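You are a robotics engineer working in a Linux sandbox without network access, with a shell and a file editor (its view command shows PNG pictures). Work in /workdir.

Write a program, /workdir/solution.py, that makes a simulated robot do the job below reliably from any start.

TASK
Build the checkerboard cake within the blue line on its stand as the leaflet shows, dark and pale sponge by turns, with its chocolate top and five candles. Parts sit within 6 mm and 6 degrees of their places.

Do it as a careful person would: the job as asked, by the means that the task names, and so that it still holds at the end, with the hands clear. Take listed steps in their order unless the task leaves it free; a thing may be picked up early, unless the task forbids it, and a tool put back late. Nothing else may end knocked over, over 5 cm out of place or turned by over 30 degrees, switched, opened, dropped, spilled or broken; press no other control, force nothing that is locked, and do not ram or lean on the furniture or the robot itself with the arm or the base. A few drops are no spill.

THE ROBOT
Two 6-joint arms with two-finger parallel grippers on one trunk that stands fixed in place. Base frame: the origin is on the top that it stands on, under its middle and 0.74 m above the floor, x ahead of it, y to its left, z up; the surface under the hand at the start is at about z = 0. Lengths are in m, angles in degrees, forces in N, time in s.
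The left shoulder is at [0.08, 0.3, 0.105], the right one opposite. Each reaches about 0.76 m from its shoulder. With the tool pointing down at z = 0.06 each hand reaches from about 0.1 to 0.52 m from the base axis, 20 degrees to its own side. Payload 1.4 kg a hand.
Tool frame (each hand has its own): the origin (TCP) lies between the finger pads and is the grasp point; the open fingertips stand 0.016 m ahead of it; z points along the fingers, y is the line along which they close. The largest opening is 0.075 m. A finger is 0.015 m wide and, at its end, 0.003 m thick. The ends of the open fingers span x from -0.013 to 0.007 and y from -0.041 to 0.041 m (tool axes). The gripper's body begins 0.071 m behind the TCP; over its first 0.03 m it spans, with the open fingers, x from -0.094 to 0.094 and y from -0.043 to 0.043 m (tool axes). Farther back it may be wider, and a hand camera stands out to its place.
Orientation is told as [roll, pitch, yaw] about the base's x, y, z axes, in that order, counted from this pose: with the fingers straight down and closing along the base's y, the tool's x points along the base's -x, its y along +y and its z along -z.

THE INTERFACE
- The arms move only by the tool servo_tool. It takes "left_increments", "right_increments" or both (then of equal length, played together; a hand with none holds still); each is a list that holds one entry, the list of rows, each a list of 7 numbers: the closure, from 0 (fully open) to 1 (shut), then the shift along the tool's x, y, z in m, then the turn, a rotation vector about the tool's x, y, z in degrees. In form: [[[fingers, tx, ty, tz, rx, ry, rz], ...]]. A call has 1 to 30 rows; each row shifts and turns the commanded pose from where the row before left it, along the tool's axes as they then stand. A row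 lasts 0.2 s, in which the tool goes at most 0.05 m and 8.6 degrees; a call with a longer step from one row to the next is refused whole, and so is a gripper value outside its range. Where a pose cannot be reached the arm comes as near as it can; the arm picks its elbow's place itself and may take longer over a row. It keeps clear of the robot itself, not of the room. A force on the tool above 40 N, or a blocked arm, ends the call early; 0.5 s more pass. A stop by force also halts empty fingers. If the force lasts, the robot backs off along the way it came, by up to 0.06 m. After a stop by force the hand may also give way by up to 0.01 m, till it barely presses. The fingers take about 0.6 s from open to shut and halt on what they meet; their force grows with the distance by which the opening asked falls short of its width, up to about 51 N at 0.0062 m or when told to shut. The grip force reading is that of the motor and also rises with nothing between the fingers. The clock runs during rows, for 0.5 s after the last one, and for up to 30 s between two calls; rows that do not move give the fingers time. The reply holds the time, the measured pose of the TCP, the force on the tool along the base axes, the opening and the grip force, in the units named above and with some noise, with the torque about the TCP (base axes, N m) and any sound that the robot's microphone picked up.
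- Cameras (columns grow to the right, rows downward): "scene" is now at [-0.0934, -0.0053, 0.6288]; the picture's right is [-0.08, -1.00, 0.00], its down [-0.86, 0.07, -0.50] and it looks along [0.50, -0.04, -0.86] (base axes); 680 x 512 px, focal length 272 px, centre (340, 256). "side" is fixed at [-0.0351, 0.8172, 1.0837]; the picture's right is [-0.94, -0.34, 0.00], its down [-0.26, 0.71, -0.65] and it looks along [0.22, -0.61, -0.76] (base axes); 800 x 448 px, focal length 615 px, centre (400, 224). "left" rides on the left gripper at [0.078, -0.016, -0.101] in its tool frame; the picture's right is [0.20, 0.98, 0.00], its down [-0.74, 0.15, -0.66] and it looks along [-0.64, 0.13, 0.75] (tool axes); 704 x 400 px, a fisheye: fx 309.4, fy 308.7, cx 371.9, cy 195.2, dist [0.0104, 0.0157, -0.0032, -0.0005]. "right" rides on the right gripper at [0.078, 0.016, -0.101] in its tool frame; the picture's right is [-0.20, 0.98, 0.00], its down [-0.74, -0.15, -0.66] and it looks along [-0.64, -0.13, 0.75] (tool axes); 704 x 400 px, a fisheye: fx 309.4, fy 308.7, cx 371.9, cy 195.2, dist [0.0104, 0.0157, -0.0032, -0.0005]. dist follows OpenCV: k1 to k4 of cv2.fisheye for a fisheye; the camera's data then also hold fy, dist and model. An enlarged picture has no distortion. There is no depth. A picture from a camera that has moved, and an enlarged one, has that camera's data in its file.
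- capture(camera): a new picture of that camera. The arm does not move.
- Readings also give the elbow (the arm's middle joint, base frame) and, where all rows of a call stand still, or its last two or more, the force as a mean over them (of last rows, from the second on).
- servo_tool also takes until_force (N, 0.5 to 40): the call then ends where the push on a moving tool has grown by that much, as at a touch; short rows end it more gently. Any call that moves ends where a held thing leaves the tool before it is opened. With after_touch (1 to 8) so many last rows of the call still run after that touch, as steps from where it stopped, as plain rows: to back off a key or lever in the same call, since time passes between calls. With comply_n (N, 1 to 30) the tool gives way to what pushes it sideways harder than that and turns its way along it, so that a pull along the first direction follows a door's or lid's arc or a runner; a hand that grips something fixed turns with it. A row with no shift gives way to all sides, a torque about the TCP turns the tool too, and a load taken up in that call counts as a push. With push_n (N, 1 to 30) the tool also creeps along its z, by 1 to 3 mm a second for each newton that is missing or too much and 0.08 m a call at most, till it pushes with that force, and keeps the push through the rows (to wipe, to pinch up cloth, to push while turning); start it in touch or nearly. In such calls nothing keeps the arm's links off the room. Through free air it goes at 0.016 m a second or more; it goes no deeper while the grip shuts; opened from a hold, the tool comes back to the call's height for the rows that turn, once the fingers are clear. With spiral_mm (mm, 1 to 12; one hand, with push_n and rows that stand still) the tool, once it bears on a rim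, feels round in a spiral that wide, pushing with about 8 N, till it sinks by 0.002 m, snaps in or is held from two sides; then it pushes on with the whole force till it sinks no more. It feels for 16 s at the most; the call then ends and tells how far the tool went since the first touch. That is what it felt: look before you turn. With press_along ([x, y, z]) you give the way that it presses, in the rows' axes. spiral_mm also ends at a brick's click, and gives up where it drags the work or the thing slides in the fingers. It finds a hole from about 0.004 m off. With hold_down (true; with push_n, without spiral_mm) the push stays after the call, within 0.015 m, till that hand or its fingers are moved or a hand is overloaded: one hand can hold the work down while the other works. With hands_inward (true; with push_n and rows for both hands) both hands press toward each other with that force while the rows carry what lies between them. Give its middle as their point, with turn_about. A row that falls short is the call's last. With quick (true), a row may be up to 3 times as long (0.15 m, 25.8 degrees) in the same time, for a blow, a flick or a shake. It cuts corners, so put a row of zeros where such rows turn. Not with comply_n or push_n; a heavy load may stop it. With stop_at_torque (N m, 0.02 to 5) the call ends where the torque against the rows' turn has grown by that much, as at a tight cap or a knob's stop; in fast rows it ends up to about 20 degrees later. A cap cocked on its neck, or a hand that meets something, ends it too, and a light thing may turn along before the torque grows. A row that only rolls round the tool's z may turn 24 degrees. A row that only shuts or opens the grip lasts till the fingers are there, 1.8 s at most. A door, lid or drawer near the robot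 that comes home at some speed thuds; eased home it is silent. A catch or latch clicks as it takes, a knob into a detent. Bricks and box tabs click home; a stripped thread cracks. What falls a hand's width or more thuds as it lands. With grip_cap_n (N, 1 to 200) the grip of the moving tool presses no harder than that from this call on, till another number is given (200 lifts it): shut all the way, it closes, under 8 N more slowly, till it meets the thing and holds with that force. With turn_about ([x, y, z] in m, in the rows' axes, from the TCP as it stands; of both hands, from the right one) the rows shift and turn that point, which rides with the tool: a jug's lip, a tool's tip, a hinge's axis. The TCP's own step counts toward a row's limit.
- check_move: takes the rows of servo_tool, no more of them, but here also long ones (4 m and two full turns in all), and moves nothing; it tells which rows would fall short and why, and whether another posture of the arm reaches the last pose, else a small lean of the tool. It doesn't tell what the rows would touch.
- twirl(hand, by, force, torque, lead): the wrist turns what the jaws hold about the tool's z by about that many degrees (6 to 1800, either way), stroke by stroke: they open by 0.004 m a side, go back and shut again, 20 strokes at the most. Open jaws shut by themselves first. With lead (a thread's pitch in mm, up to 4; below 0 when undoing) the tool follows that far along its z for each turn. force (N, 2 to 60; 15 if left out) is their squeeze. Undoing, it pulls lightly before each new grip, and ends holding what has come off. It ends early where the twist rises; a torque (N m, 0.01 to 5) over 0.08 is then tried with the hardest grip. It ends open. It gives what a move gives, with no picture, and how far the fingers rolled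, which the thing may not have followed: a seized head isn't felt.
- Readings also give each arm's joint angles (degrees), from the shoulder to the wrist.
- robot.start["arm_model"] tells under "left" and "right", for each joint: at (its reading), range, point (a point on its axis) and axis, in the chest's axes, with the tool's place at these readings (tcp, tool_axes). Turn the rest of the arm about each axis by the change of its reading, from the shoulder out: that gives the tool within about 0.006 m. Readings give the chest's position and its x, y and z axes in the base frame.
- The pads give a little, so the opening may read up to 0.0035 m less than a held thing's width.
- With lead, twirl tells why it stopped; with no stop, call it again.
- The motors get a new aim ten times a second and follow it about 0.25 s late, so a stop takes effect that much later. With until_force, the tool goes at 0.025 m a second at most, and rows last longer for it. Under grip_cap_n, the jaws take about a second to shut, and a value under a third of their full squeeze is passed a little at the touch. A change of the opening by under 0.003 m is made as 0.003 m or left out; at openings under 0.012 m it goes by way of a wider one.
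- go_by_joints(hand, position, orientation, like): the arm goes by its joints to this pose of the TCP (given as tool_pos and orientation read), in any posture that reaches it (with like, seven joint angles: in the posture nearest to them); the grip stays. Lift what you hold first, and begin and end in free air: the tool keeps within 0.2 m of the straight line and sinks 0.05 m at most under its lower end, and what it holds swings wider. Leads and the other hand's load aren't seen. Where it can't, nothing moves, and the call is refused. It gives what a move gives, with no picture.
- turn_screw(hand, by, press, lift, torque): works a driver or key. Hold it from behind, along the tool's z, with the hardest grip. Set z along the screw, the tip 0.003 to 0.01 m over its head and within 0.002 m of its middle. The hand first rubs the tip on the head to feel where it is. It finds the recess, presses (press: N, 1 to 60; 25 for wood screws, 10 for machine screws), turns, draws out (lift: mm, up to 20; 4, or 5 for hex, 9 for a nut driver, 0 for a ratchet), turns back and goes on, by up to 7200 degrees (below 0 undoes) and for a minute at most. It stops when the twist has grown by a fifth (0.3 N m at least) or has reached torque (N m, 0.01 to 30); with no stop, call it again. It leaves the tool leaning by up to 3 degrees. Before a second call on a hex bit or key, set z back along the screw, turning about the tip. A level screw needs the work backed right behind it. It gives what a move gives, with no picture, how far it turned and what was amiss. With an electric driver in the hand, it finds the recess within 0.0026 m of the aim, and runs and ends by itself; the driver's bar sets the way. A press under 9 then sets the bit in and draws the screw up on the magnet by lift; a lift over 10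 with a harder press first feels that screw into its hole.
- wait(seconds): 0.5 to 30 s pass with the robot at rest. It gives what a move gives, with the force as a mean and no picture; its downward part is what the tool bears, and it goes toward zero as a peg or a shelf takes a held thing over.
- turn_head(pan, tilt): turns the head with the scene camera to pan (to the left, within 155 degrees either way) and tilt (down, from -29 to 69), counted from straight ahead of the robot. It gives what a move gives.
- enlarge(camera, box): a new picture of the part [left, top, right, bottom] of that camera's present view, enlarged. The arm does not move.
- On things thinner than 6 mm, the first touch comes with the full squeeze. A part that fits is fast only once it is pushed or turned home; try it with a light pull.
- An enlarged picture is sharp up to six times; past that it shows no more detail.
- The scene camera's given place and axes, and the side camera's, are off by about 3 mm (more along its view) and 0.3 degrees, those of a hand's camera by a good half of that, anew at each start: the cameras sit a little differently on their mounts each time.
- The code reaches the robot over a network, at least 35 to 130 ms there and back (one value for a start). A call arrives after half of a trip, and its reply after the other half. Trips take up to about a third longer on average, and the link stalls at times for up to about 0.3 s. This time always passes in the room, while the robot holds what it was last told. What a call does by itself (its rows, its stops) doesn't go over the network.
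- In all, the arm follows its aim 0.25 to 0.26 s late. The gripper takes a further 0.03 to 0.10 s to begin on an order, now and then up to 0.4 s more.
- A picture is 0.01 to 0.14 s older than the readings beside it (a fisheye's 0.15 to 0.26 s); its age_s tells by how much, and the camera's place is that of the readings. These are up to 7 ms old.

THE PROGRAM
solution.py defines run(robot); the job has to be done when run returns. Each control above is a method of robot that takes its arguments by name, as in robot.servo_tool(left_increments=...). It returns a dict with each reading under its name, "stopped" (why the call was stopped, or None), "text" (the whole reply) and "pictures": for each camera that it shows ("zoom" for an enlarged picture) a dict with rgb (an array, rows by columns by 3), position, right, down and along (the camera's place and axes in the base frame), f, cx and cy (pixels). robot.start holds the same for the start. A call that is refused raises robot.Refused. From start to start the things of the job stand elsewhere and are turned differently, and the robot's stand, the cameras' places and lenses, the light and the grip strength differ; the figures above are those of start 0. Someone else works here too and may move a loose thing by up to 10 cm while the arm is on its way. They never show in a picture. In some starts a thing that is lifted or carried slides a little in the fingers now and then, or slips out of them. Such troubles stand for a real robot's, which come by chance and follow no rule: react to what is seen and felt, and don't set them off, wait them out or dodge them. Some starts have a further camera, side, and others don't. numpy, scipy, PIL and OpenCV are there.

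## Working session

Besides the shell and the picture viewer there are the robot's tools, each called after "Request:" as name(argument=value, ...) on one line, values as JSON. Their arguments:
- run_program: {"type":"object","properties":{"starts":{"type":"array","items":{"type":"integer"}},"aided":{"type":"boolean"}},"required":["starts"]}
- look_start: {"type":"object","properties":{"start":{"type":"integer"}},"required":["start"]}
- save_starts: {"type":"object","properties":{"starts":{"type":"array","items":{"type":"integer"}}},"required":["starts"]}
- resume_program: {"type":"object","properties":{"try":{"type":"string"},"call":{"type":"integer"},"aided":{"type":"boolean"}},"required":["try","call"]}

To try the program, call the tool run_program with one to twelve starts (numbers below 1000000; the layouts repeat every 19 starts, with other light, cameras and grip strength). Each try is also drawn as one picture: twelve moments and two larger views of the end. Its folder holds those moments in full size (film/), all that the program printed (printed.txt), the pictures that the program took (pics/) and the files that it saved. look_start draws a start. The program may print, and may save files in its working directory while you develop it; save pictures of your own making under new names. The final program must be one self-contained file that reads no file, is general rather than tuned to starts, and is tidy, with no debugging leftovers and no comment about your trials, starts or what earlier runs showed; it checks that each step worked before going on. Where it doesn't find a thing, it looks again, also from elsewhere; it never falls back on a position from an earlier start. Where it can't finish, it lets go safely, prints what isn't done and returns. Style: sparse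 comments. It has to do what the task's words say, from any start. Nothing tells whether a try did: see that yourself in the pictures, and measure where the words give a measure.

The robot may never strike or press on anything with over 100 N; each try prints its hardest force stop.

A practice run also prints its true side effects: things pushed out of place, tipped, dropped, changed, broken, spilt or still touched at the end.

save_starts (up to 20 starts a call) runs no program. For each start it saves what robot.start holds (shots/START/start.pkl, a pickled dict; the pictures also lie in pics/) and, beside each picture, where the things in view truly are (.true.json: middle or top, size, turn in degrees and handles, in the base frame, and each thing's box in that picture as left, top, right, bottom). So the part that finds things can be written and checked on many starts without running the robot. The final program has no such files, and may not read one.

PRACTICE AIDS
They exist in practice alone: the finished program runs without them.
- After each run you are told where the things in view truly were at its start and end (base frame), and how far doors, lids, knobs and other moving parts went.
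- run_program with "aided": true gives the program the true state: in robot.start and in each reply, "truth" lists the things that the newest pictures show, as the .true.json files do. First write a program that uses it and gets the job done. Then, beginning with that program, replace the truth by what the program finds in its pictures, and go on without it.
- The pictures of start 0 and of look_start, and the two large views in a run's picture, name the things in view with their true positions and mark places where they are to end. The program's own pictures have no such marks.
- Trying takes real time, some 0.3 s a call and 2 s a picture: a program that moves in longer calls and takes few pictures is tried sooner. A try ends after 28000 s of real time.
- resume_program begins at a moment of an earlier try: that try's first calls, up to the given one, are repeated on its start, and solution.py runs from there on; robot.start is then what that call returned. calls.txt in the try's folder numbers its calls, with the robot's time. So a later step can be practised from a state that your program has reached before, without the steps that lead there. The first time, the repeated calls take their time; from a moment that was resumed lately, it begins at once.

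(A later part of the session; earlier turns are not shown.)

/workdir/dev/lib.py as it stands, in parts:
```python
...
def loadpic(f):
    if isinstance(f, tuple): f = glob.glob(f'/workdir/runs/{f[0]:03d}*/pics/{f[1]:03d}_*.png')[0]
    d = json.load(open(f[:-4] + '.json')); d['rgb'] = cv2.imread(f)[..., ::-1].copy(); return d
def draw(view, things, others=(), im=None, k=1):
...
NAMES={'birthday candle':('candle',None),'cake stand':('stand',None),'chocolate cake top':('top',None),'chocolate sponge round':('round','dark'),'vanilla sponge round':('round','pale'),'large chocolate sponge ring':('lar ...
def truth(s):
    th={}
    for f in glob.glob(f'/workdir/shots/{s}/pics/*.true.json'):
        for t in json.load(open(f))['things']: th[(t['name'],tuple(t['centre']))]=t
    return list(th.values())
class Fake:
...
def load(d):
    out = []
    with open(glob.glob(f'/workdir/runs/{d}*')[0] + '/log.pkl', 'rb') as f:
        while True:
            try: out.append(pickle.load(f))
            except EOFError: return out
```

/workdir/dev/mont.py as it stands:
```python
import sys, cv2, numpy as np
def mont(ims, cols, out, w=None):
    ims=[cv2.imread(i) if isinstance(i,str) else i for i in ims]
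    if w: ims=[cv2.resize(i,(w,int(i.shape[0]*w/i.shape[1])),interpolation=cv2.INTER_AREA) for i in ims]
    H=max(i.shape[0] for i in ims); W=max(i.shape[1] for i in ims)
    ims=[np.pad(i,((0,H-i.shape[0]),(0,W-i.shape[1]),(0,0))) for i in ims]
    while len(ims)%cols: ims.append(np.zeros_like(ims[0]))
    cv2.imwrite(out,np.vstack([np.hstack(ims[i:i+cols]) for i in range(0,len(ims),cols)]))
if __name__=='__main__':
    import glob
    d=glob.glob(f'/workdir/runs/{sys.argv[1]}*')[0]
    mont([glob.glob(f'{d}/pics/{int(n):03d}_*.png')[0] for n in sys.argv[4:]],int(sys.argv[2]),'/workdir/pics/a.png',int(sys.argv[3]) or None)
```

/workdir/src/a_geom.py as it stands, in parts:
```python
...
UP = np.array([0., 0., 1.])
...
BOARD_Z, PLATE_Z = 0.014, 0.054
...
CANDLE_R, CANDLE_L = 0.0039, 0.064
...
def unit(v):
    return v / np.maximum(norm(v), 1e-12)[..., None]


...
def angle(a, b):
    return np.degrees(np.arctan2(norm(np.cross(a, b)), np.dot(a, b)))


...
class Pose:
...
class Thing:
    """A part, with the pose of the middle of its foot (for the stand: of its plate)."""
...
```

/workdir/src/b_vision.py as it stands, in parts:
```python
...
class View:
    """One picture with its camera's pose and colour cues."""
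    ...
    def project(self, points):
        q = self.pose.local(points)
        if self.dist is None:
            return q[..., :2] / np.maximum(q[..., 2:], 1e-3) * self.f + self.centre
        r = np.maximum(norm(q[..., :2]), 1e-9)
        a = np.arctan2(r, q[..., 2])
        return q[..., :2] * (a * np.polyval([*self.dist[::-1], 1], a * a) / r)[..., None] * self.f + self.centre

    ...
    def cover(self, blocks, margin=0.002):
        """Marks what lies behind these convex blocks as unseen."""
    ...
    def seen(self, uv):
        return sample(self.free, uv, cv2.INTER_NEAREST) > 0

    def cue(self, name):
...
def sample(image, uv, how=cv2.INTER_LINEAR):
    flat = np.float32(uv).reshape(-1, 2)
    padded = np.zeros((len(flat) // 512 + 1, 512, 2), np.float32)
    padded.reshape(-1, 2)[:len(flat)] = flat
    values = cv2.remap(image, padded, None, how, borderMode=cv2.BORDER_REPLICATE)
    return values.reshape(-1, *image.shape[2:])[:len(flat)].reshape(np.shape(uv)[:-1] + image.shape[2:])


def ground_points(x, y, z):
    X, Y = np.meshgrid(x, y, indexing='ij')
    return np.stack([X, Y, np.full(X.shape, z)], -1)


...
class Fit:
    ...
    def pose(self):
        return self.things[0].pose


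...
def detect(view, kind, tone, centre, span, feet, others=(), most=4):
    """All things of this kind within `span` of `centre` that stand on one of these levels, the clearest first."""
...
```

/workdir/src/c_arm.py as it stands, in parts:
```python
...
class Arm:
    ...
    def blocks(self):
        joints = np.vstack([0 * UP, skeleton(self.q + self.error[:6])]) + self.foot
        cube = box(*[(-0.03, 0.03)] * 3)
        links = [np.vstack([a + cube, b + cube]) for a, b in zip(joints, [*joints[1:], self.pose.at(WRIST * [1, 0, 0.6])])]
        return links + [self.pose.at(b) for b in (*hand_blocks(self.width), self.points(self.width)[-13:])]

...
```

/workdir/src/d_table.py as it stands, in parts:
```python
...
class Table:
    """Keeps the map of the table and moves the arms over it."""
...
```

Request:
run_program(starts=[1,6,12,14,8,18,9,17])

```text
start 1: the program ran to its end; ended at 27 s after 16 calls; force stops 0; side effects: none; picture: runs/007_start1/film.png
truly, at the start (base frame, m): cake stand middle [0.417, -0.07, 0.034], turned -90.0 degrees; chocolate sponge round middle [0.312, -0.23, 0.027], turned -90.0 degrees; small vanilla sponge ring middle [0.224, -0.469, 0.027], turned -146.0 degrees; large chocolate sponge ring middle [0.454, 0.29, 0.027], turned -90.0 degrees; vanilla sponge round middle [0.386, -0.212, 0.027], turned -46.0 degrees; small chocolate sponge ring middle [0.169, -0.298, 0.02], turned 84.0 degrees; large vanilla sponge ring middle [0.29, 0.29, 0.027], turned -90.0 degrees; chocolate sponge round middle [0.464, -0.284, 0.027], turned 1.0 degrees; small vanilla sponge ring middle [0.292, 0.13, 0.027], turned -90.0 degrees; large chocolate sponge ring middle [0.452, 0.125, 0.027], turned -90.0 degrees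; chocolate cake top middle [0.442, -0.4, 0.026], turned -90.0 degrees; birthday candle middle [0.244, 0.01, 0.054], turned -90.0 degrees; birthday candle middle [0.244, -0.035, 0.054], turned -90.0 degrees; birthday candle middle [0.244, -0.08, 0.054], turned -90.0 degrees; birthday candle middle [0.244, -0.125, 0.054], turned -90.0 degrees; birthday candle middle [0.244, -0.17, 0.054], turned -90.0 degrees
truly, at the end (base frame, m): cake stand middle [0.417, -0.07, 0.034], turned -90.0 degrees; chocolate sponge round middle [0.312, -0.23, 0.027], turned -90.0 degrees; small vanilla sponge ring middle [0.224, -0.469, 0.027], turned -146.0 degrees; large chocolate sponge ring middle [0.454, 0.29, 0.027], turned -90.0 degrees; vanilla sponge round middle [0.386, -0.212, 0.027], turned -46.0 degrees; small chocolate sponge ring middle [0.169, -0.298, 0.02], turned 84.0 degrees; large vanilla sponge ring middle [0.29, 0.29, 0.027], turned -90.0 degrees; chocolate sponge round middle [0.464, -0.284, 0.027], turned 1.0 degrees; small vanilla sponge ring middle [0.292, 0.13, 0.027], turned -90.0 degrees; large chocolate sponge ring middle [0.452, 0.125, 0.027], turned -90.0 degrees; chocolate cake top middle [0.442, -0.4, 0.026], turned -90.0 degrees; birthday candle middle [0.244, 0.01, 0.054], turned -90.0 degrees; birthday candle middle [0.244, -0.035, 0.054], turned -90.0 degrees; birthday candle middle [0.244, -0.08, 0.054], turned -90.0 degrees; birthday candle middle [0.244, -0.125, 0.054], turned -90.0 degrees; birthday candle middle [0.244, -0.17, 0.054], turned -90.0 degrees

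start 6: the program ran to its end; ended at 26 s after 16 calls; force stops 0; side effects: none; picture: runs/007_start6/film.png
truly, at the start (base frame, m): cake stand middle [0.417, -0.27, 0.034], turned -90.0 degrees; chocolate sponge round middle [0.312, -0.43, 0.027], turned -90.0 degrees; small vanilla sponge ring middle [0.231, -0.669, 0.027], turned 16.0 degrees; large chocolate sponge ring middle [0.454, 0.09, 0.027], turned -90.0 degrees; vanilla sponge round middle [0.406, -0.485, 0.027], turned -8.0 degrees; small chocolate sponge ring middle [0.145, -0.498, 0.013], turned 104.0 degrees; large vanilla sponge ring middle [0.29, 0.09, 0.027], turned -90.0 degrees; chocolate sponge round middle [0.486, -0.462, 0.027], turned 136.0 degrees; small vanilla sponge ring middle [0.292, -0.07, 0.027], turned -90.0 degrees; large chocolate sponge ring middle [0.452, -0.075, 0.027], turned -90.0 degrees; chocolate cake top middle [0.442, -0.6, 0.026], turned -90.0 degrees; birthday candle middle [0.244, -0.19, 0.054], turned -90.0 degrees; birthday candle middle [0.244, -0.235, 0.054], turned -90.0 degrees; birthday candle middle [0.244, -0.28, 0.054], turned -90.0 degrees; birthday candle middle [0.244, -0.325, 0.054], turned -90.0 degrees; birthday candle middle [0.244, -0.37, 0.054], turned -90.0 degrees
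truly, at the end (base frame, m): cake stand middle [0.417, -0.27, 0.034], turned -90.0 degrees; chocolate sponge round middle [0.312, -0.43, 0.027], turned -90.0 degrees; small vanilla sponge ring middle [0.231, -0.669, 0.027], turned 16.0 degrees; large chocolate sponge ring middle [0.454, 0.09, 0.027], turned -90.0 degrees; vanilla sponge round middle [0.406, -0.485, 0.027], turned -8.0 degrees; small chocolate sponge ring middle [0.145, -0.498, 0.013], turned 104.0 degrees; large vanilla sponge ring middle [0.29, 0.09, 0.027], turned -90.0 degrees; chocolate sponge round middle [0.486, -0.462, 0.027], turned 136.0 degrees; small vanilla sponge ring middle [0.292, -0.07, 0.027], turned -90.0 degrees; large chocolate sponge ring middle [0.452, -0.075, 0.027], turned -90.0 degrees; chocolate cake top middle [0.442, -0.6, 0.026], turned -90.0 degrees; birthday candle middle [0.244, -0.19, 0.054], turned -90.0 degrees; birthday candle middle [0.244, -0.235, 0.054], turned -90.0 degrees; birthday candle middle [0.244, -0.28, 0.054], turned -90.0 degrees; birthday candle middle [0.244, -0.325, 0.054], turned -90.0 degrees; birthday candle middle [0.244, -0.37, 0.054], turned -90.0 degrees

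start 12: the program ran to its end; ended at 27 s after 16 calls; force stops 0; side effects: none; picture: runs/007_start12/film.png
truly, at the start (base frame, m): cake stand middle [0.417, -0.07, 0.034], turned -90.0 degrees; chocolate sponge round middle [0.312, -0.23, 0.027], turned -90.0 degrees; small vanilla sponge ring middle [0.191, -0.464, 0.023], turned 146.0 degrees; large chocolate sponge ring middle [0.454, 0.29, 0.027], turned -90.0 degrees; vanilla sponge round middle [0.414, -0.208, 0.027], turned 101.0 degrees; small chocolate sponge ring middle [0.206, -0.309, 0.026], turned 88.0 degrees; large vanilla sponge ring middle [0.29, 0.29, 0.027], turned -90.0 degrees; chocolate sponge round middle [0.487, -0.277, 0.027], turned -2.0 degrees; small vanilla sponge ring middle [0.292, 0.13, 0.027], turned -90.0 degrees; large chocolate sponge ring middle [0.452, 0.125, 0.027], turned -90.0 degrees; chocolate cake top middle [0.442, -0.4, 0.026], turned -90.0 degrees; birthday candle middle [0.244, 0.01, 0.054], turned -90.0 degrees; birthday candle middle [0.244, -0.035, 0.054], turned -90.0 degrees; birthday candle middle [0.244, -0.08, 0.054], turned -90.0 degrees; birthday candle middle [0.244, -0.125, 0.054], turned -90.0 degrees; birthday candle middle [0.244, -0.17, 0.054], turned -90.0 degrees
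truly, at the end (base frame, m): cake stand middle [0.417, -0.07, 0.034], turned -90.0 degrees; chocolate sponge round middle [0.312, -0.23, 0.027], turned -90.0 degrees; small vanilla sponge ring middle [0.191, -0.464, 0.023], turned 146.0 degrees; large chocolate sponge ring middle [0.454, 0.29, 0.027], turned -90.0 degrees; vanilla sponge round middle [0.414, -0.208, 0.027], turned 101.0 degrees; small chocolate sponge ring middle [0.206, -0.309, 0.026], turned 88.0 degrees; large vanilla sponge ring middle [0.29, 0.29, 0.027], turned -90.0 degrees; chocolate sponge round middle [0.487, -0.277, 0.027], turned -2.0 degrees; small vanilla sponge ring middle [0.292, 0.13, 0.027], turned -90.0 degrees; large chocolate sponge ring middle [0.452, 0.125, 0.027], turned -90.0 degrees; chocolate cake top middle [0.442, -0.4, 0.026], turned -90.0 degrees; birthday candle middle [0.244, 0.01, 0.054], turned -90.0 degrees; birthday candle middle [0.244, -0.035, 0.054], turned -90.0 degrees; birthday candle middle [0.244, -0.08, 0.054], turned -90.0 degrees; birthday candle middle [0.244, -0.125, 0.054], turned -90.0 degrees; birthday candle middle [0.244, -0.17, 0.054], turned -90.0 degrees

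start 14: the program ran to its end; ended at 27 s after 16 calls; force stops 0; side effects: none; picture: runs/007_start14/film.png
truly, at the start (base frame, m): cake stand middle [0.417, -0.22, 0.034], turned -90.0 degrees; chocolate sponge round middle [0.312, -0.38, 0.027], turned -90.0 degrees; small vanilla sponge ring middle [0.148, -0.456, 0.013], turned 19.0 degrees; large chocolate sponge ring middle [0.454, 0.14, 0.027], turned -90.0 degrees; vanilla sponge round middle [0.395, -0.42, 0.027], turned 42.0 degrees; small chocolate sponge ring middle [0.186, -0.61, 0.022], turned 110.0 degrees; large vanilla sponge ring middle [0.29, 0.14, 0.027], turned -90.0 degrees; chocolate sponge round middle [0.48, -0.404, 0.027], turned -111.0 degrees; small vanilla sponge ring middle [0.292, -0.02, 0.027], turned -90.0 degrees; large chocolate sponge ring middle [0.452, -0.025, 0.027], turned -90.0 degrees; chocolate cake top middle [0.442, -0.55, 0.026], turned -90.0 degrees; birthday candle middle [0.244, -0.14, 0.054], turned -90.0 degrees; birthday candle middle [0.244, -0.185, 0.054], turned -90.0 degrees; birthday candle middle [0.244, -0.23, 0.054], turned -90.0 degrees; birthday candle middle [0.244, -0.275, 0.054], turned -90.0 degrees; birthday candle middle [0.244, -0.32, 0.054], turned -90.0 degrees
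truly, at the end (base frame, m): cake stand middle [0.417, -0.22, 0.034], turned -90.0 degrees; chocolate sponge round middle [0.312, -0.38, 0.027], turned -90.0 degrees; small vanilla sponge ring middle [0.148, -0.456, 0.013], turned 19.0 degrees; large chocolate sponge ring middle [0.454, 0.14, 0.027], turned -90.0 degrees; vanilla sponge round middle [0.395, -0.42, 0.027], turned 42.0 degrees; small chocolate sponge ring middle [0.186, -0.61, 0.022], turned 110.0 degrees; large vanilla sponge ring middle [0.29, 0.14, 0.027], turned -90.0 degrees; chocolate sponge round middle [0.48, -0.404, 0.027], turned -111.0 degrees; small vanilla sponge ring middle [0.292, -0.02, 0.027], turned -90.0 degrees; large chocolate sponge ring middle [0.452, -0.025, 0.027], turned -90.0 degrees; chocolate cake top middle [0.442, -0.55, 0.026], turned -90.0 degrees; birthday candle middle [0.244, -0.14, 0.054], turned -90.0 degrees; birthday candle middle [0.244, -0.185, 0.054], turned -90.0 degrees; birthday candle middle [0.244, -0.23, 0.054], turned -90.0 degrees; birthday candle middle [0.244, -0.275, 0.054], turned -90.0 degrees; birthday candle middle [0.244, -0.32, 0.054], turned -90.0 degrees

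start 8: the program ran to its end; ended at 27 s after 16 calls; force stops 0; side effects: none; picture: runs/007_start8/film.png
truly, at the start (base frame, m): cake stand middle [0.415, -0.191, 0.034], turned -90.0 degrees; chocolate sponge round middle [0.31, -0.351, 0.027], turned -90.0 degrees; small vanilla sponge ring middle [0.19, -0.579, 0.023], turned -89.0 degrees; large chocolate sponge ring middle [0.452, 0.169, 0.027], turned -90.0 degrees; vanilla sponge round middle [0.389, -0.38, 0.027], turned -60.0 degrees; small chocolate sponge ring middle [0.166, -0.431, 0.02], turned 11.0 degrees; large vanilla sponge ring middle [0.288, 0.169, 0.027], turned -90.0 degrees; chocolate sponge round middle [0.467, -0.329, 0.027], turned -167.0 degrees; small vanilla sponge ring middle [0.29, 0.009, 0.027], turned -90.0 degrees; large chocolate sponge ring middle [0.45, 0.004, 0.027], turned -90.0 degrees; chocolate cake top middle [0.439, -0.521, 0.026], turned -90.0 degrees; birthday candle middle [0.242, -0.111, 0.054], turned -90.0 degrees; birthday candle middle [0.242, -0.156, 0.054], turned -90.0 degrees; birthday candle middle [0.242, -0.201, 0.054], turned -90.0 degrees; birthday candle middle [0.242, -0.246, 0.054], turned -90.0 degrees; birthday candle middle [0.242, -0.291, 0.054], turned -90.0 degrees
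truly, at the end (base frame, m): cake stand middle [0.415, -0.191, 0.034], turned -90.0 degrees; chocolate sponge round middle [0.31, -0.351, 0.027], turned -90.0 degrees; small vanilla sponge ring middle [0.19, -0.579, 0.023], turned -89.0 degrees; large chocolate sponge ring middle [0.452, 0.169, 0.027], turned -90.0 degrees; vanilla sponge round middle [0.389, -0.38, 0.027], turned -60.0 degrees; small chocolate sponge ring middle [0.166, -0.431, 0.02], turned 11.0 degrees; large vanilla sponge ring middle [0.288, 0.169, 0.027], turned -90.0 degrees; chocolate sponge round middle [0.467, -0.329, 0.027], turned -167.0 degrees; small vanilla sponge ring middle [0.29, 0.009, 0.027], turned -90.0 degrees; large chocolate sponge ring middle [0.45, 0.004, 0.027], turned -90.0 degrees; chocolate cake top middle [0.439, -0.521, 0.026], turned -90.0 degrees; birthday candle middle [0.242, -0.111, 0.054], turned -90.0 degrees; birthday candle middle [0.242, -0.156, 0.054], turned -90.0 degrees; birthday candle middle [0.242, -0.201, 0.054], turned -90.0 degrees; birthday candle middle [0.242, -0.246, 0.054], turned -90.0 degrees; birthday candle middle [0.242, -0.291, 0.054], turned -90.0 degrees

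start 18: the program ran to its end; ended at 28 s after 16 calls; force stops 0; side effects: none; picture: runs/007_start18/film.png
truly, at the start (base frame, m): cake stand middle [0.412, -0.051, 0.034], turned -89.0 degrees; chocolate sponge round middle [0.309, -0.212, 0.027], turned -89.0 degrees; small vanilla sponge ring middle [0.276, -0.438, 0.027], turned -89.0 degrees; large chocolate sponge ring middle [0.445, 0.309, 0.027], turned -89.0 degrees; vanilla sponge round middle [0.407, -0.225, 0.027], turned -133.0 degrees; small chocolate sponge ring middle [0.275, -0.318, 0.027], turned -89.0 degrees; large vanilla sponge ring middle [0.281, 0.307, 0.027], turned -89.0 degrees; chocolate sponge round middle [0.497, -0.228, 0.027], turned 89.0 degrees; small vanilla sponge ring middle [0.285, 0.147, 0.027], turned -89.0 degrees; large chocolate sponge ring middle [0.445, 0.144, 0.027], turned -89.0 degrees; chocolate cake top middle [0.44, -0.381, 0.026], turned -89.0 degrees; birthday candle middle [0.238, 0.027, 0.054], turned -89.0 degrees; birthday candle middle [0.239, -0.018, 0.054], turned -89.0 degrees; birthday candle middle [0.239, -0.063, 0.054], turned -89.0 degrees; birthday candle middle [0.24, -0.108, 0.054], turned -89.0 degrees; birthday candle middle [0.24, -0.153, 0.054], turned -89.0 degrees
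truly, at the end (base frame, m): cake stand middle [0.412, -0.051, 0.034], turned -89.0 degrees; chocolate sponge round middle [0.309, -0.212, 0.027], turned -89.0 degrees; small vanilla sponge ring middle [0.276, -0.438, 0.027], turned -89.0 degrees; large chocolate sponge ring middle [0.445, 0.309, 0.027], turned -89.0 degrees; vanilla sponge round middle [0.407, -0.225, 0.027], turned -133.0 degrees; small chocolate sponge ring middle [0.275, -0.318, 0.027], turned -89.0 degrees; large vanilla sponge ring middle [0.281, 0.307, 0.027], turned -89.0 degrees; chocolate sponge round middle [0.497, -0.228, 0.027], turned 89.0 degrees; small vanilla sponge ring middle [0.285, 0.147, 0.027], turned -89.0 degrees; large chocolate sponge ring middle [0.445, 0.144, 0.027], turned -89.0 degrees; chocolate cake top middle [0.44, -0.381, 0.026], turned -89.0 degrees; birthday candle middle [0.238, 0.027, 0.054], turned -89.0 degrees; birthday candle middle [0.239, -0.018, 0.054], turned -89.0 degrees; birthday candle middle [0.239, -0.063, 0.054], turned -89.0 degrees; birthday candle middle [0.24, -0.108, 0.054], turned -89.0 degrees; birthday candle middle [0.24, -0.153, 0.054], turned -89.0 degrees

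start 9: the program ran to its end; ended at 26 s after 16 calls; force stops 0; side effects: none; picture: runs/007_start9/film.png
truly, at the start (base frame, m): cake stand middle [0.417, -0.12, 0.034], turned -90.0 degrees; chocolate sponge round middle [0.312, -0.28, 0.027], turned -90.0 degrees; small vanilla sponge ring middle [0.24, -0.515, 0.027], turned 116.0 degrees; large chocolate sponge ring middle [0.454, 0.24, 0.027], turned -90.0 degrees; vanilla sponge round middle [0.386, -0.297, 0.027], turned -128.0 degrees; small chocolate sponge ring middle [0.277, -0.385, 0.027], turned -90.0 degrees; large vanilla sponge ring middle [0.29, 0.24, 0.027], turned -90.0 degrees; chocolate sponge round middle [0.485, -0.301, 0.027], turned 21.0 degrees; small vanilla sponge ring middle [0.292, 0.08, 0.027], turned -90.0 degrees; large chocolate sponge ring middle [0.452, 0.075, 0.027], turned -90.0 degrees; chocolate cake top middle [0.442, -0.45, 0.026], turned -90.0 degrees; birthday candle middle [0.244, -0.04, 0.054], turned -90.0 degrees; birthday candle middle [0.244, -0.085, 0.054], turned -90.0 degrees; birthday candle middle [0.244, -0.13, 0.054], turned -90.0 degrees; birthday candle middle [0.244, -0.175, 0.054], turned -90.0 degrees; birthday candle middle [0.244, -0.22, 0.054], turned -90.0 degrees
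truly, at the end (base frame, m): cake stand middle [0.417, -0.12, 0.034], turned -90.0 degrees; chocolate sponge round middle [0.312, -0.28, 0.027], turned -90.0 degrees; small vanilla sponge ring middle [0.24, -0.515, 0.027], turned 116.0 degrees; large chocolate sponge ring middle [0.454, 0.24, 0.027], turned -90.0 degrees; vanilla sponge round middle [0.386, -0.297, 0.027], turned -128.0 degrees; small chocolate sponge ring middle [0.277, -0.385, 0.027], turned -90.0 degrees; large vanilla sponge ring middle [0.29, 0.24, 0.027], turned -90.0 degrees; chocolate sponge round middle [0.485, -0.301, 0.027], turned 21.0 degrees; small vanilla sponge ring middle [0.292, 0.08, 0.027], turned -90.0 degrees; large chocolate sponge ring middle [0.452, 0.075, 0.027], turned -90.0 degrees; chocolate cake top middle [0.442, -0.45, 0.026], turned -90.0 degrees; birthday candle middle [0.244, -0.04, 0.054], turned -90.0 degrees; birthday candle middle [0.244, -0.085, 0.054], turned -90.0 degrees; birthday candle middle [0.244, -0.13, 0.054], turned -90.0 degrees; birthday candle middle [0.244, -0.175, 0.054], turned -90.0 degrees; birthday candle middle [0.244, -0.22, 0.054], turned -90.0 degrees

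start 17: the program ran to its end; ended at 26 s after 16 calls; force stops 0; side effects: none; picture: runs/007_start17/film.png
truly, at the start (base frame, m): cake stand middle [0.417, -0.27, 0.034], turned -90.0 degrees; chocolate sponge round middle [0.312, -0.43, 0.027], turned -90.0 degrees; small vanilla sponge ring middle [0.146, -0.483, 0.013], turned -25.0 degrees; large chocolate sponge ring middle [0.454, 0.09, 0.027], turned -90.0 degrees; vanilla sponge round middle [0.394, -0.413, 0.027], turned -113.0 degrees; small chocolate sponge ring middle [0.173, -0.635, 0.021], turned -131.0 degrees; large vanilla sponge ring middle [0.29, 0.09, 0.027], turned -90.0 degrees; chocolate sponge round middle [0.482, -0.43, 0.027], turned -90.0 degrees; small vanilla sponge ring middle [0.292, -0.07, 0.027], turned -90.0 degrees; large chocolate sponge ring middle [0.452, -0.075, 0.027], turned -90.0 degrees; chocolate cake top middle [0.442, -0.6, 0.026], turned -90.0 degrees; birthday candle middle [0.244, -0.19, 0.054], turned -90.0 degrees; birthday candle middle [0.244, -0.235, 0.054], turned -90.0 degrees; birthday candle middle [0.244, -0.28, 0.054], turned -90.0 degrees; birthday candle middle [0.244, -0.325, 0.054], turned -90.0 degrees; birthday candle middle [0.244, -0.37, 0.054], turned -90.0 degrees
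truly, at the end (base frame, m): cake stand middle [0.417, -0.27, 0.034], turned -90.0 degrees; chocolate sponge round middle [0.312, -0.43, 0.027], turned -90.0 degrees; small vanilla sponge ring middle [0.146, -0.483, 0.013], turned -25.0 degrees; large chocolate sponge ring middle [0.454, 0.09, 0.027], turned -90.0 degrees; vanilla sponge round middle [0.394, -0.413, 0.027], turned -113.0 degrees; small chocolate sponge ring middle [0.173, -0.635, 0.021], turned -131.0 degrees; large vanilla sponge ring middle [0.29, 0.09, 0.027], turned -90.0 degrees; chocolate sponge round middle [0.482, -0.43, 0.027], turned -90.0 degrees; small vanilla sponge ring middle [0.292, -0.07, 0.027], turned -90.0 degrees; large chocolate sponge ring middle [0.452, -0.075, 0.027], turned -90.0 degrees; chocolate cake top middle [0.442, -0.6, 0.026], turned -90.0 degrees; birthday candle middle [0.244, -0.19, 0.054], turned -90.0 degrees; birthday candle middle [0.244, -0.235, 0.054], turned -90.0 degrees; birthday candle middle [0.244, -0.28, 0.054], turned -90.0 degrees; birthday candle middle [0.244, -0.325, 0.054], turned -90.0 degrees; birthday candle middle [0.244, -0.37, 0.054], turned -90.0 degrees
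```

```bash
cd /workdir; cat runs/007_start{1,6,12}/notes.txt; ls runs/007_start1/pics | tr '\n' ' '; cd dev; python3 - <<'E'
from lib import *
fs=[sorted(glob.glob(f'../runs/007_start{s}/pics/*zoom.png')) for s in (12,17)]
mont([f[i] for i in (0,2,4,5) for f in fs][:8],4,'../pics/a.png',480)
E
```

```text
c2 p4 parked [-40.  -21.5 102.9  60.6   0.    0. ] [-0.1  0.2 -0.   0.1  0.   0. ] [-0.1 -0.5 -0.7]
c2 p4 parked [ 40.  -21.5 102.9  60.6   0.   -0. ] [-0.   0.3 -0.3  0.3  0.  -0.1] [0.1 0.2 0.3]
c11 p8 parked [50.  10.5 74.3 57.2  0.  -0. ] [ 0.1  0.7 -0.6  0.6 -0.1 -0.2] [ 0.   1.1 -1.9]
c2 p4 parked [-40.  -21.5 102.9  60.6   0.    0. ] [-0.3  0.1 -0.3  0.3  0.2  0.6] [-1.1 -0.8  0.9]
c2 p4 parked [ 40.  -21.5 102.9  60.6   0.   -0. ] [-0.4  0.1 -0.2 -0.1  0.4  0.3] [ 1.5 -0.4  0.6]
c11 p8 parked [50.  10.5 74.3 57.2  0.  -0. ] [-0.1  0.6 -0.3  0.2  0.2 -0.3] [ 0.8  0.6 -2.5]
c2 p4 parked [-40.  -21.5 102.9  60.6   0.    0. ] [-0.1  0.4 -0.   0.1  0.   0.3] [ 0.2 -0.7 -1.9]
c2 p4 parked [ 40.  -21.5 102.9  60.6   0.   -0. ] [-0.5  0.  -0.4  0.6  0.2  0.4] [ 0.5 -2.5  1.2]
c11 p8 parked [50.  10.5 74.3 57.2  0.  -0. ] [ 0.2  0.5 -0.3  0.2 -0.  -0.3] [-0.8  2.1 -2.2]
000_left.json 000_left.png 000_right.json 000_right.png 000_scene.json 000_scene.png 000_side.json 000_side.png 005_zoom.json 005_zoom.png 007_zoom.json 007_zoom.png 009_zoom.json 009_zoom.png 012_zoom.json 012_zoom.png 016_zoom.json 016_zoom.png 020_zoom.json 020_zoom.png 
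```

View /workdir/pics/a.png

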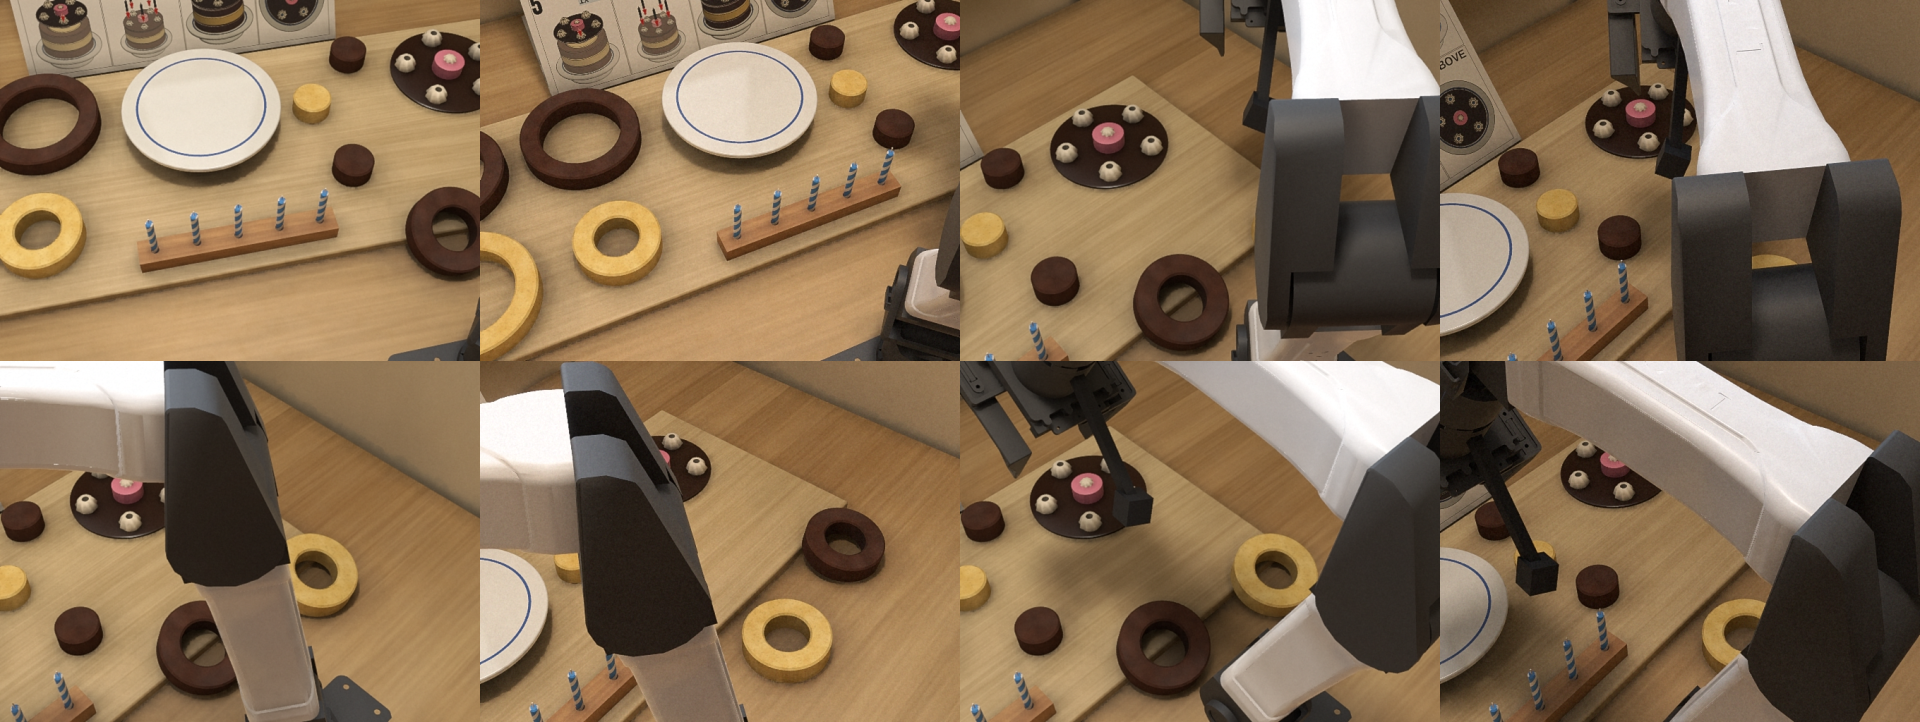

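```bash
cd /workdir; cat >> src/b_vision.py <<'E'


def upright_candles(view, centre, span, foot):
    """Upright candles whose feet are at this height, as (score, thing), the clearest first."""
    C = ground_points(*(c + np.arange(-span, span, 0.0015) for c in centre[:2]), foot)
    across = unit(np.cross(UP, C - view.eye))
    blue = cv2.GaussianBlur(view.cue('blue'), (0, 0), 1)

    def mean(heights, offset=0.):
        uv = view.project((C + offset * across)[..., None, :] + np.outer(heights, UP))
        return (sample(blue, uv) * view.seen(uv)).mean(-1)

    body = np.linspace(0.012, CANDLE_L, 24)
    beyond = np.r_[np.linspace(-0.016, -0.004, 4), CANDLE_L + np.linspace(0.008, 0.02, 4)]
    score = mean(body, 0.0015) + mean(body, -0.0015) - mean(body, 0.008) - mean(body, -0.008) - mean(beyond)
    score = np.minimum(score, 3 * np.minimum(mean(body[:12]), mean(body[12:])))
    peaks = np.argwhere((score == maximum_filter(score, 25)) & (score > 0.45))
    return sorted(((score[i, j], Thing('candle', None, Pose(C[i, j]))) for i, j in peaks), key=lambda c: -c[0])
E
cat > dev/t2.py <<'E'
from lib import *
import time
for s in map(int,sys.argv[1:]):
    t=Table(Fake(s)); T=truth(s)
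    fs=sorted(glob.glob(f'../runs/007_start{s}/pics/*zoom.png'))
    notes=[e for e in load(f'007_start{s}/') if e[1].startswith('note')]
    ims=[]
    for f,n in zip(fs,notes):
        for a,q in zip(t.arms,n[2]['q']): a.q=q
        v=View(loadpic(f),t.gain); v.cover([b for a in t.arms for b in a.blocks()],.008)
        im=draw(v,[]); t0=time.time(); out=[]
        if n[1]=='note:tile':
          for kind,tone in sorted(set(NAMES.values()),key=str):
            if kind=='candle': continue
            z=PLATE_Z if kind=='stand' else BOARD_Z
            for f in detect(v,kind,tone,n[2]['c'],.25,[z]):
                e=min((f.pose.p-t['centre']*np.array([1,1,0])-UP*t['foot_top_z'][kind=='stand'] for t in T if NAMES[t['name']]==(kind,tone)),key=norm)
                out.append('%s q%.2f n%d %s t%.0f'%(f.things[0],f.quality,f.count,np.int32(np.round(e*1e3)),angle(f.pose.axis,UP))); draw(v,f.things,im=im)
        if len(ims) in (0,3):
            for sc,c in upright_candles(v,np.array([.25,T[0]['centre'][1]]),.2,.019):
                e=min((c.pose.p-t['centre'] for t in T if NAMES[t['name']]==('candle',None)),key=norm)
                out.append('c %.2f %s'%(sc,np.int32(np.round(e[:2]*1e3))))
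        print(s,len(ims),'%.1fs'%(time.time()-t0),'; '.join(out)); ims.append(im)
    mont(ims,3,'../pics/a.png')
E
cd dev; python3 t2.py 17 12
```

```text
Traceback (most recent call last):
  File "/workdir/dev/t2.py", line 6, in <module>
    notes=[e for e in load(f'007_start{s}/') if e[1].startswith('note')]
                      ~~~~^^^^^^^^^^^^^^^^^^
  File "/workdir/dev/lib.py", line 28, in load
    with open(glob.glob(f'/workdir/runs/{d}*')[0] + '/log.pkl', 'rb') as f:
         ~~~~^^^^^^^^^^^^^^^^^^^^^^^^^^^^^^^^^^^^^^^^^^^^^^^^^^^^^^^^
FileNotFoundError: [Errno 2] No such file or directory: '/workdir/runs/007_start17/film/log.pkl'
```

View /workdir/pics/a.png

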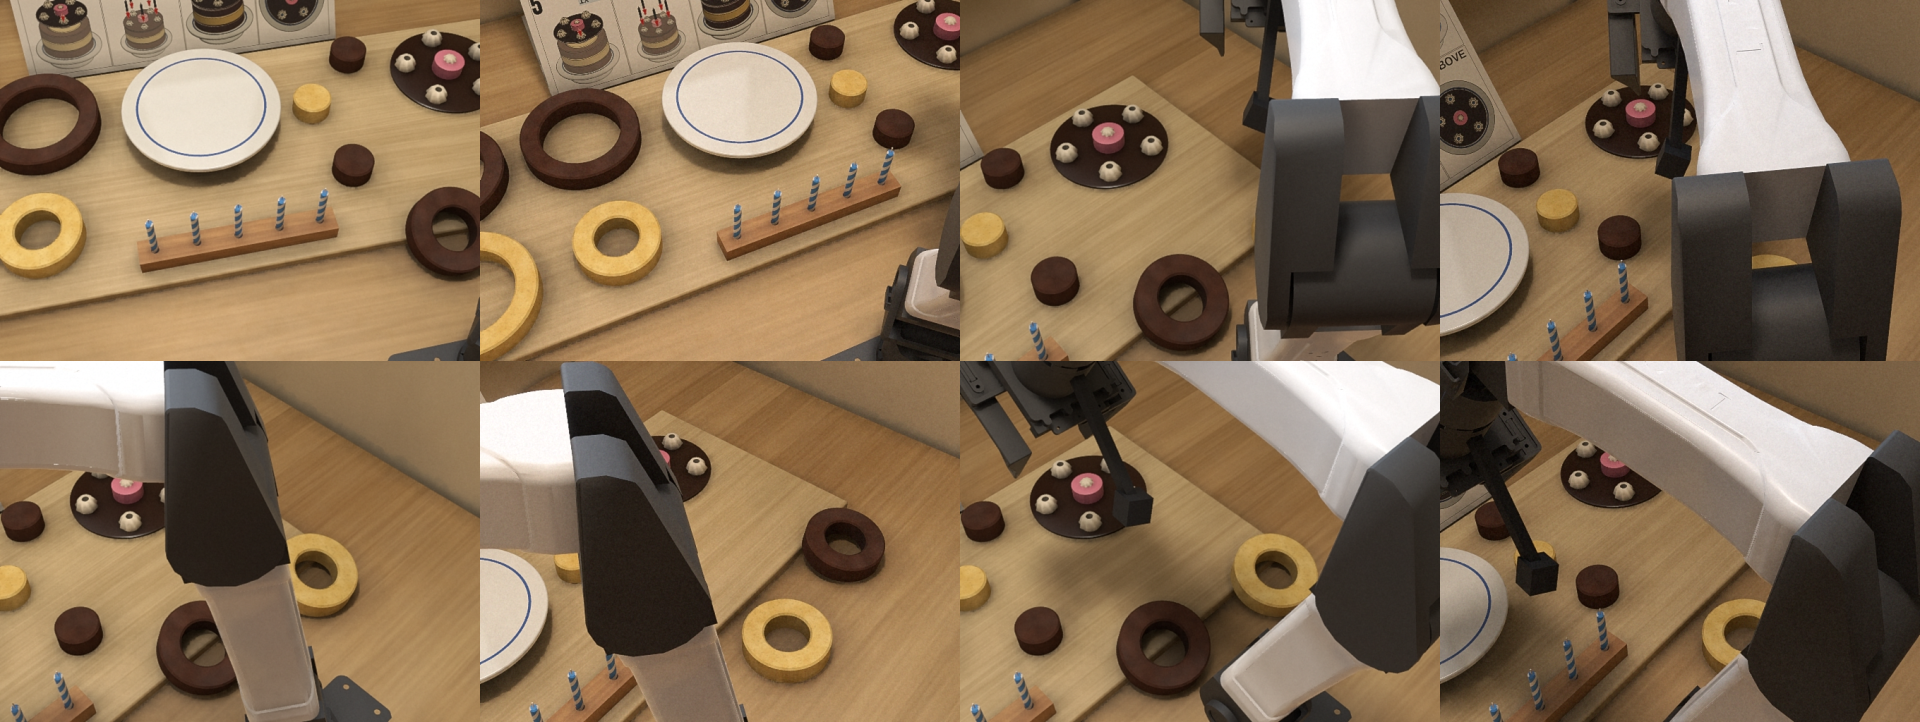

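```bash
cd /workdir/dev; sed -i "s|glob.glob(f'/workdir/runs/{d}\*')\[0\] + '/log.pkl'|rundir(d) + '/log.pkl'|" lib.py; cat >> lib.py <<'E'
def rundir(d): return sorted(glob.glob(f'/workdir/runs/{d}') or glob.glob(f'/workdir/runs/{d}*'))[0]
def pics(d): return sorted(f for f in glob.glob(rundir(d)+'/pics/*.png'))
E
sed -i "s|007_start{s}/')|007_start{s}')|" t2.py; python3 t2.py 17 12
```

```text
17 0 1.1s dark large q0.98 n192 [ 5 -2 -6] t1; dark round q1.00 n105 [ 7 -4 -5] t1; dark round q0.98 n103 [ 5 -3 -3] t0; pale round q0.81 n86 [ 9 -6 -7] t7; pale small q0.76 n147 [ 5 -3 -7] t1; stand q0.92 n137 [ 6 -3 -5] t0; c 1.15 [ 7 -4]; c 1.14 [132  -7]; c 1.10 [ 6 -2]; c 1.08 [ 7 -4]; c 1.08 [ 7 -4]; c 1.02 [ 6 -2]; c 0.87 [195  -8]
17 1 0.5s dark large q0.99 n154 [ 7  0 -4] t1; dark large q0.98 n192 [ 7  1 -5] t1; pale large q0.87 n172 [ 6  0 -6] t1; pale small q0.78 n151 [ 6  0 -5] t1
17 2 0.5s dark round q1.00 n106 [ 4 -5 -5] t0; dark round q0.99 n105 [ 4 -5 -5] t1; pale round q0.65 n68 [  8  -9 -10] t8; stand q1.00 n69 [ 0 -2 -2] t0; top q0.91 n63 [-1 -1  3] t1
17 3 0.5s c 1.28 [ 7 -4]; c 1.25 [ 6 -2]; c 1.25 [ 6 -2]; c 1.24 [ 6 -2]; c 1.24 [ 6 -2]
17 4 0.5s dark small q0.89 n169 [ 5 -4 11] t9; pale small q0.73 n117 [ 4 -6 -5] t1; top q0.83 n78 [ 1 -1  2] t1
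17 5 0.4s dark round q1.00 n87 [ 4 -6 -6] t0; stand q1.00 n57 [-1 -2 -1] t0
12 0 1.0s dark large q0.99 n160 [ 5 -2 -3] t0; dark round q1.00 n106 [ 4 -3 -2] t0; dark round q0.98 n104 [ 6 -5 -4] t1; pale round q0.72 n76 [ 7 -5 -5] t6; dark small q0.83 n138 [ 5 -2 15] t17; pale small q0.73 n126 [ 3 -2 -2] t0; stand q0.91 n136 [ 4 -3 -2] t0; c 1.01 [171  -7]; c 1.00 [153 -19]; c 0.90 [ 7 -4]; c 0.88 [ 7 -2]; c 0.87 [ 9 -4]; c 0.81 [ 7 -1]; c 0.78 [12 -2]
12 1 0.5s dark large q0.99 n195 [ 4  0 -1] t0; dark large q0.98 n192 [ 5  1 -2] t0; pale large q0.83 n165 [ 4  1 -2] t1; pale small q0.75 n146 [ 3  0 -1] t0
12 2 0.6s dark round q1.00 n106 [ 3 -5 -2] t0; dark round q0.98 n104 [ 4 -5 -3] t1; pale round q0.69 n62 [ 1 -5  0] t8; dark small q0.82 n157 [ 4 -4 15] t16; top q0.85 n206 [ 5 -7 -3] t1
12 3 0.4s c 1.14 [ 7 -4]; c 1.07 [ 7 -4]; c 1.07 [ 6 -2]; c 1.06 [ 7 -1]; c 1.06 [ 7 -2]; c 0.82 [160  -8]
12 4 0.5s dark round q1.00 n106 [ 3 -5 -2] t1; dark small q0.79 n50 [ 4 -4 14] t15; pale small q0.73 n44 [ 2 -2 18] t13
12 5 0.7s dark round q1.00 n106 [ 3 -5 -2] t1; dark round q0.98 n95 [ 4 -6 -3] t1; pale round q0.80 n48 [ 5 -7 -5] t8; dark small q0.87 n156 [ 4 -3 15] t16; pale small q0.70 n40 [  8 -18  13] t26; top q0.90 n116 [-3 -3  5] t2
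```

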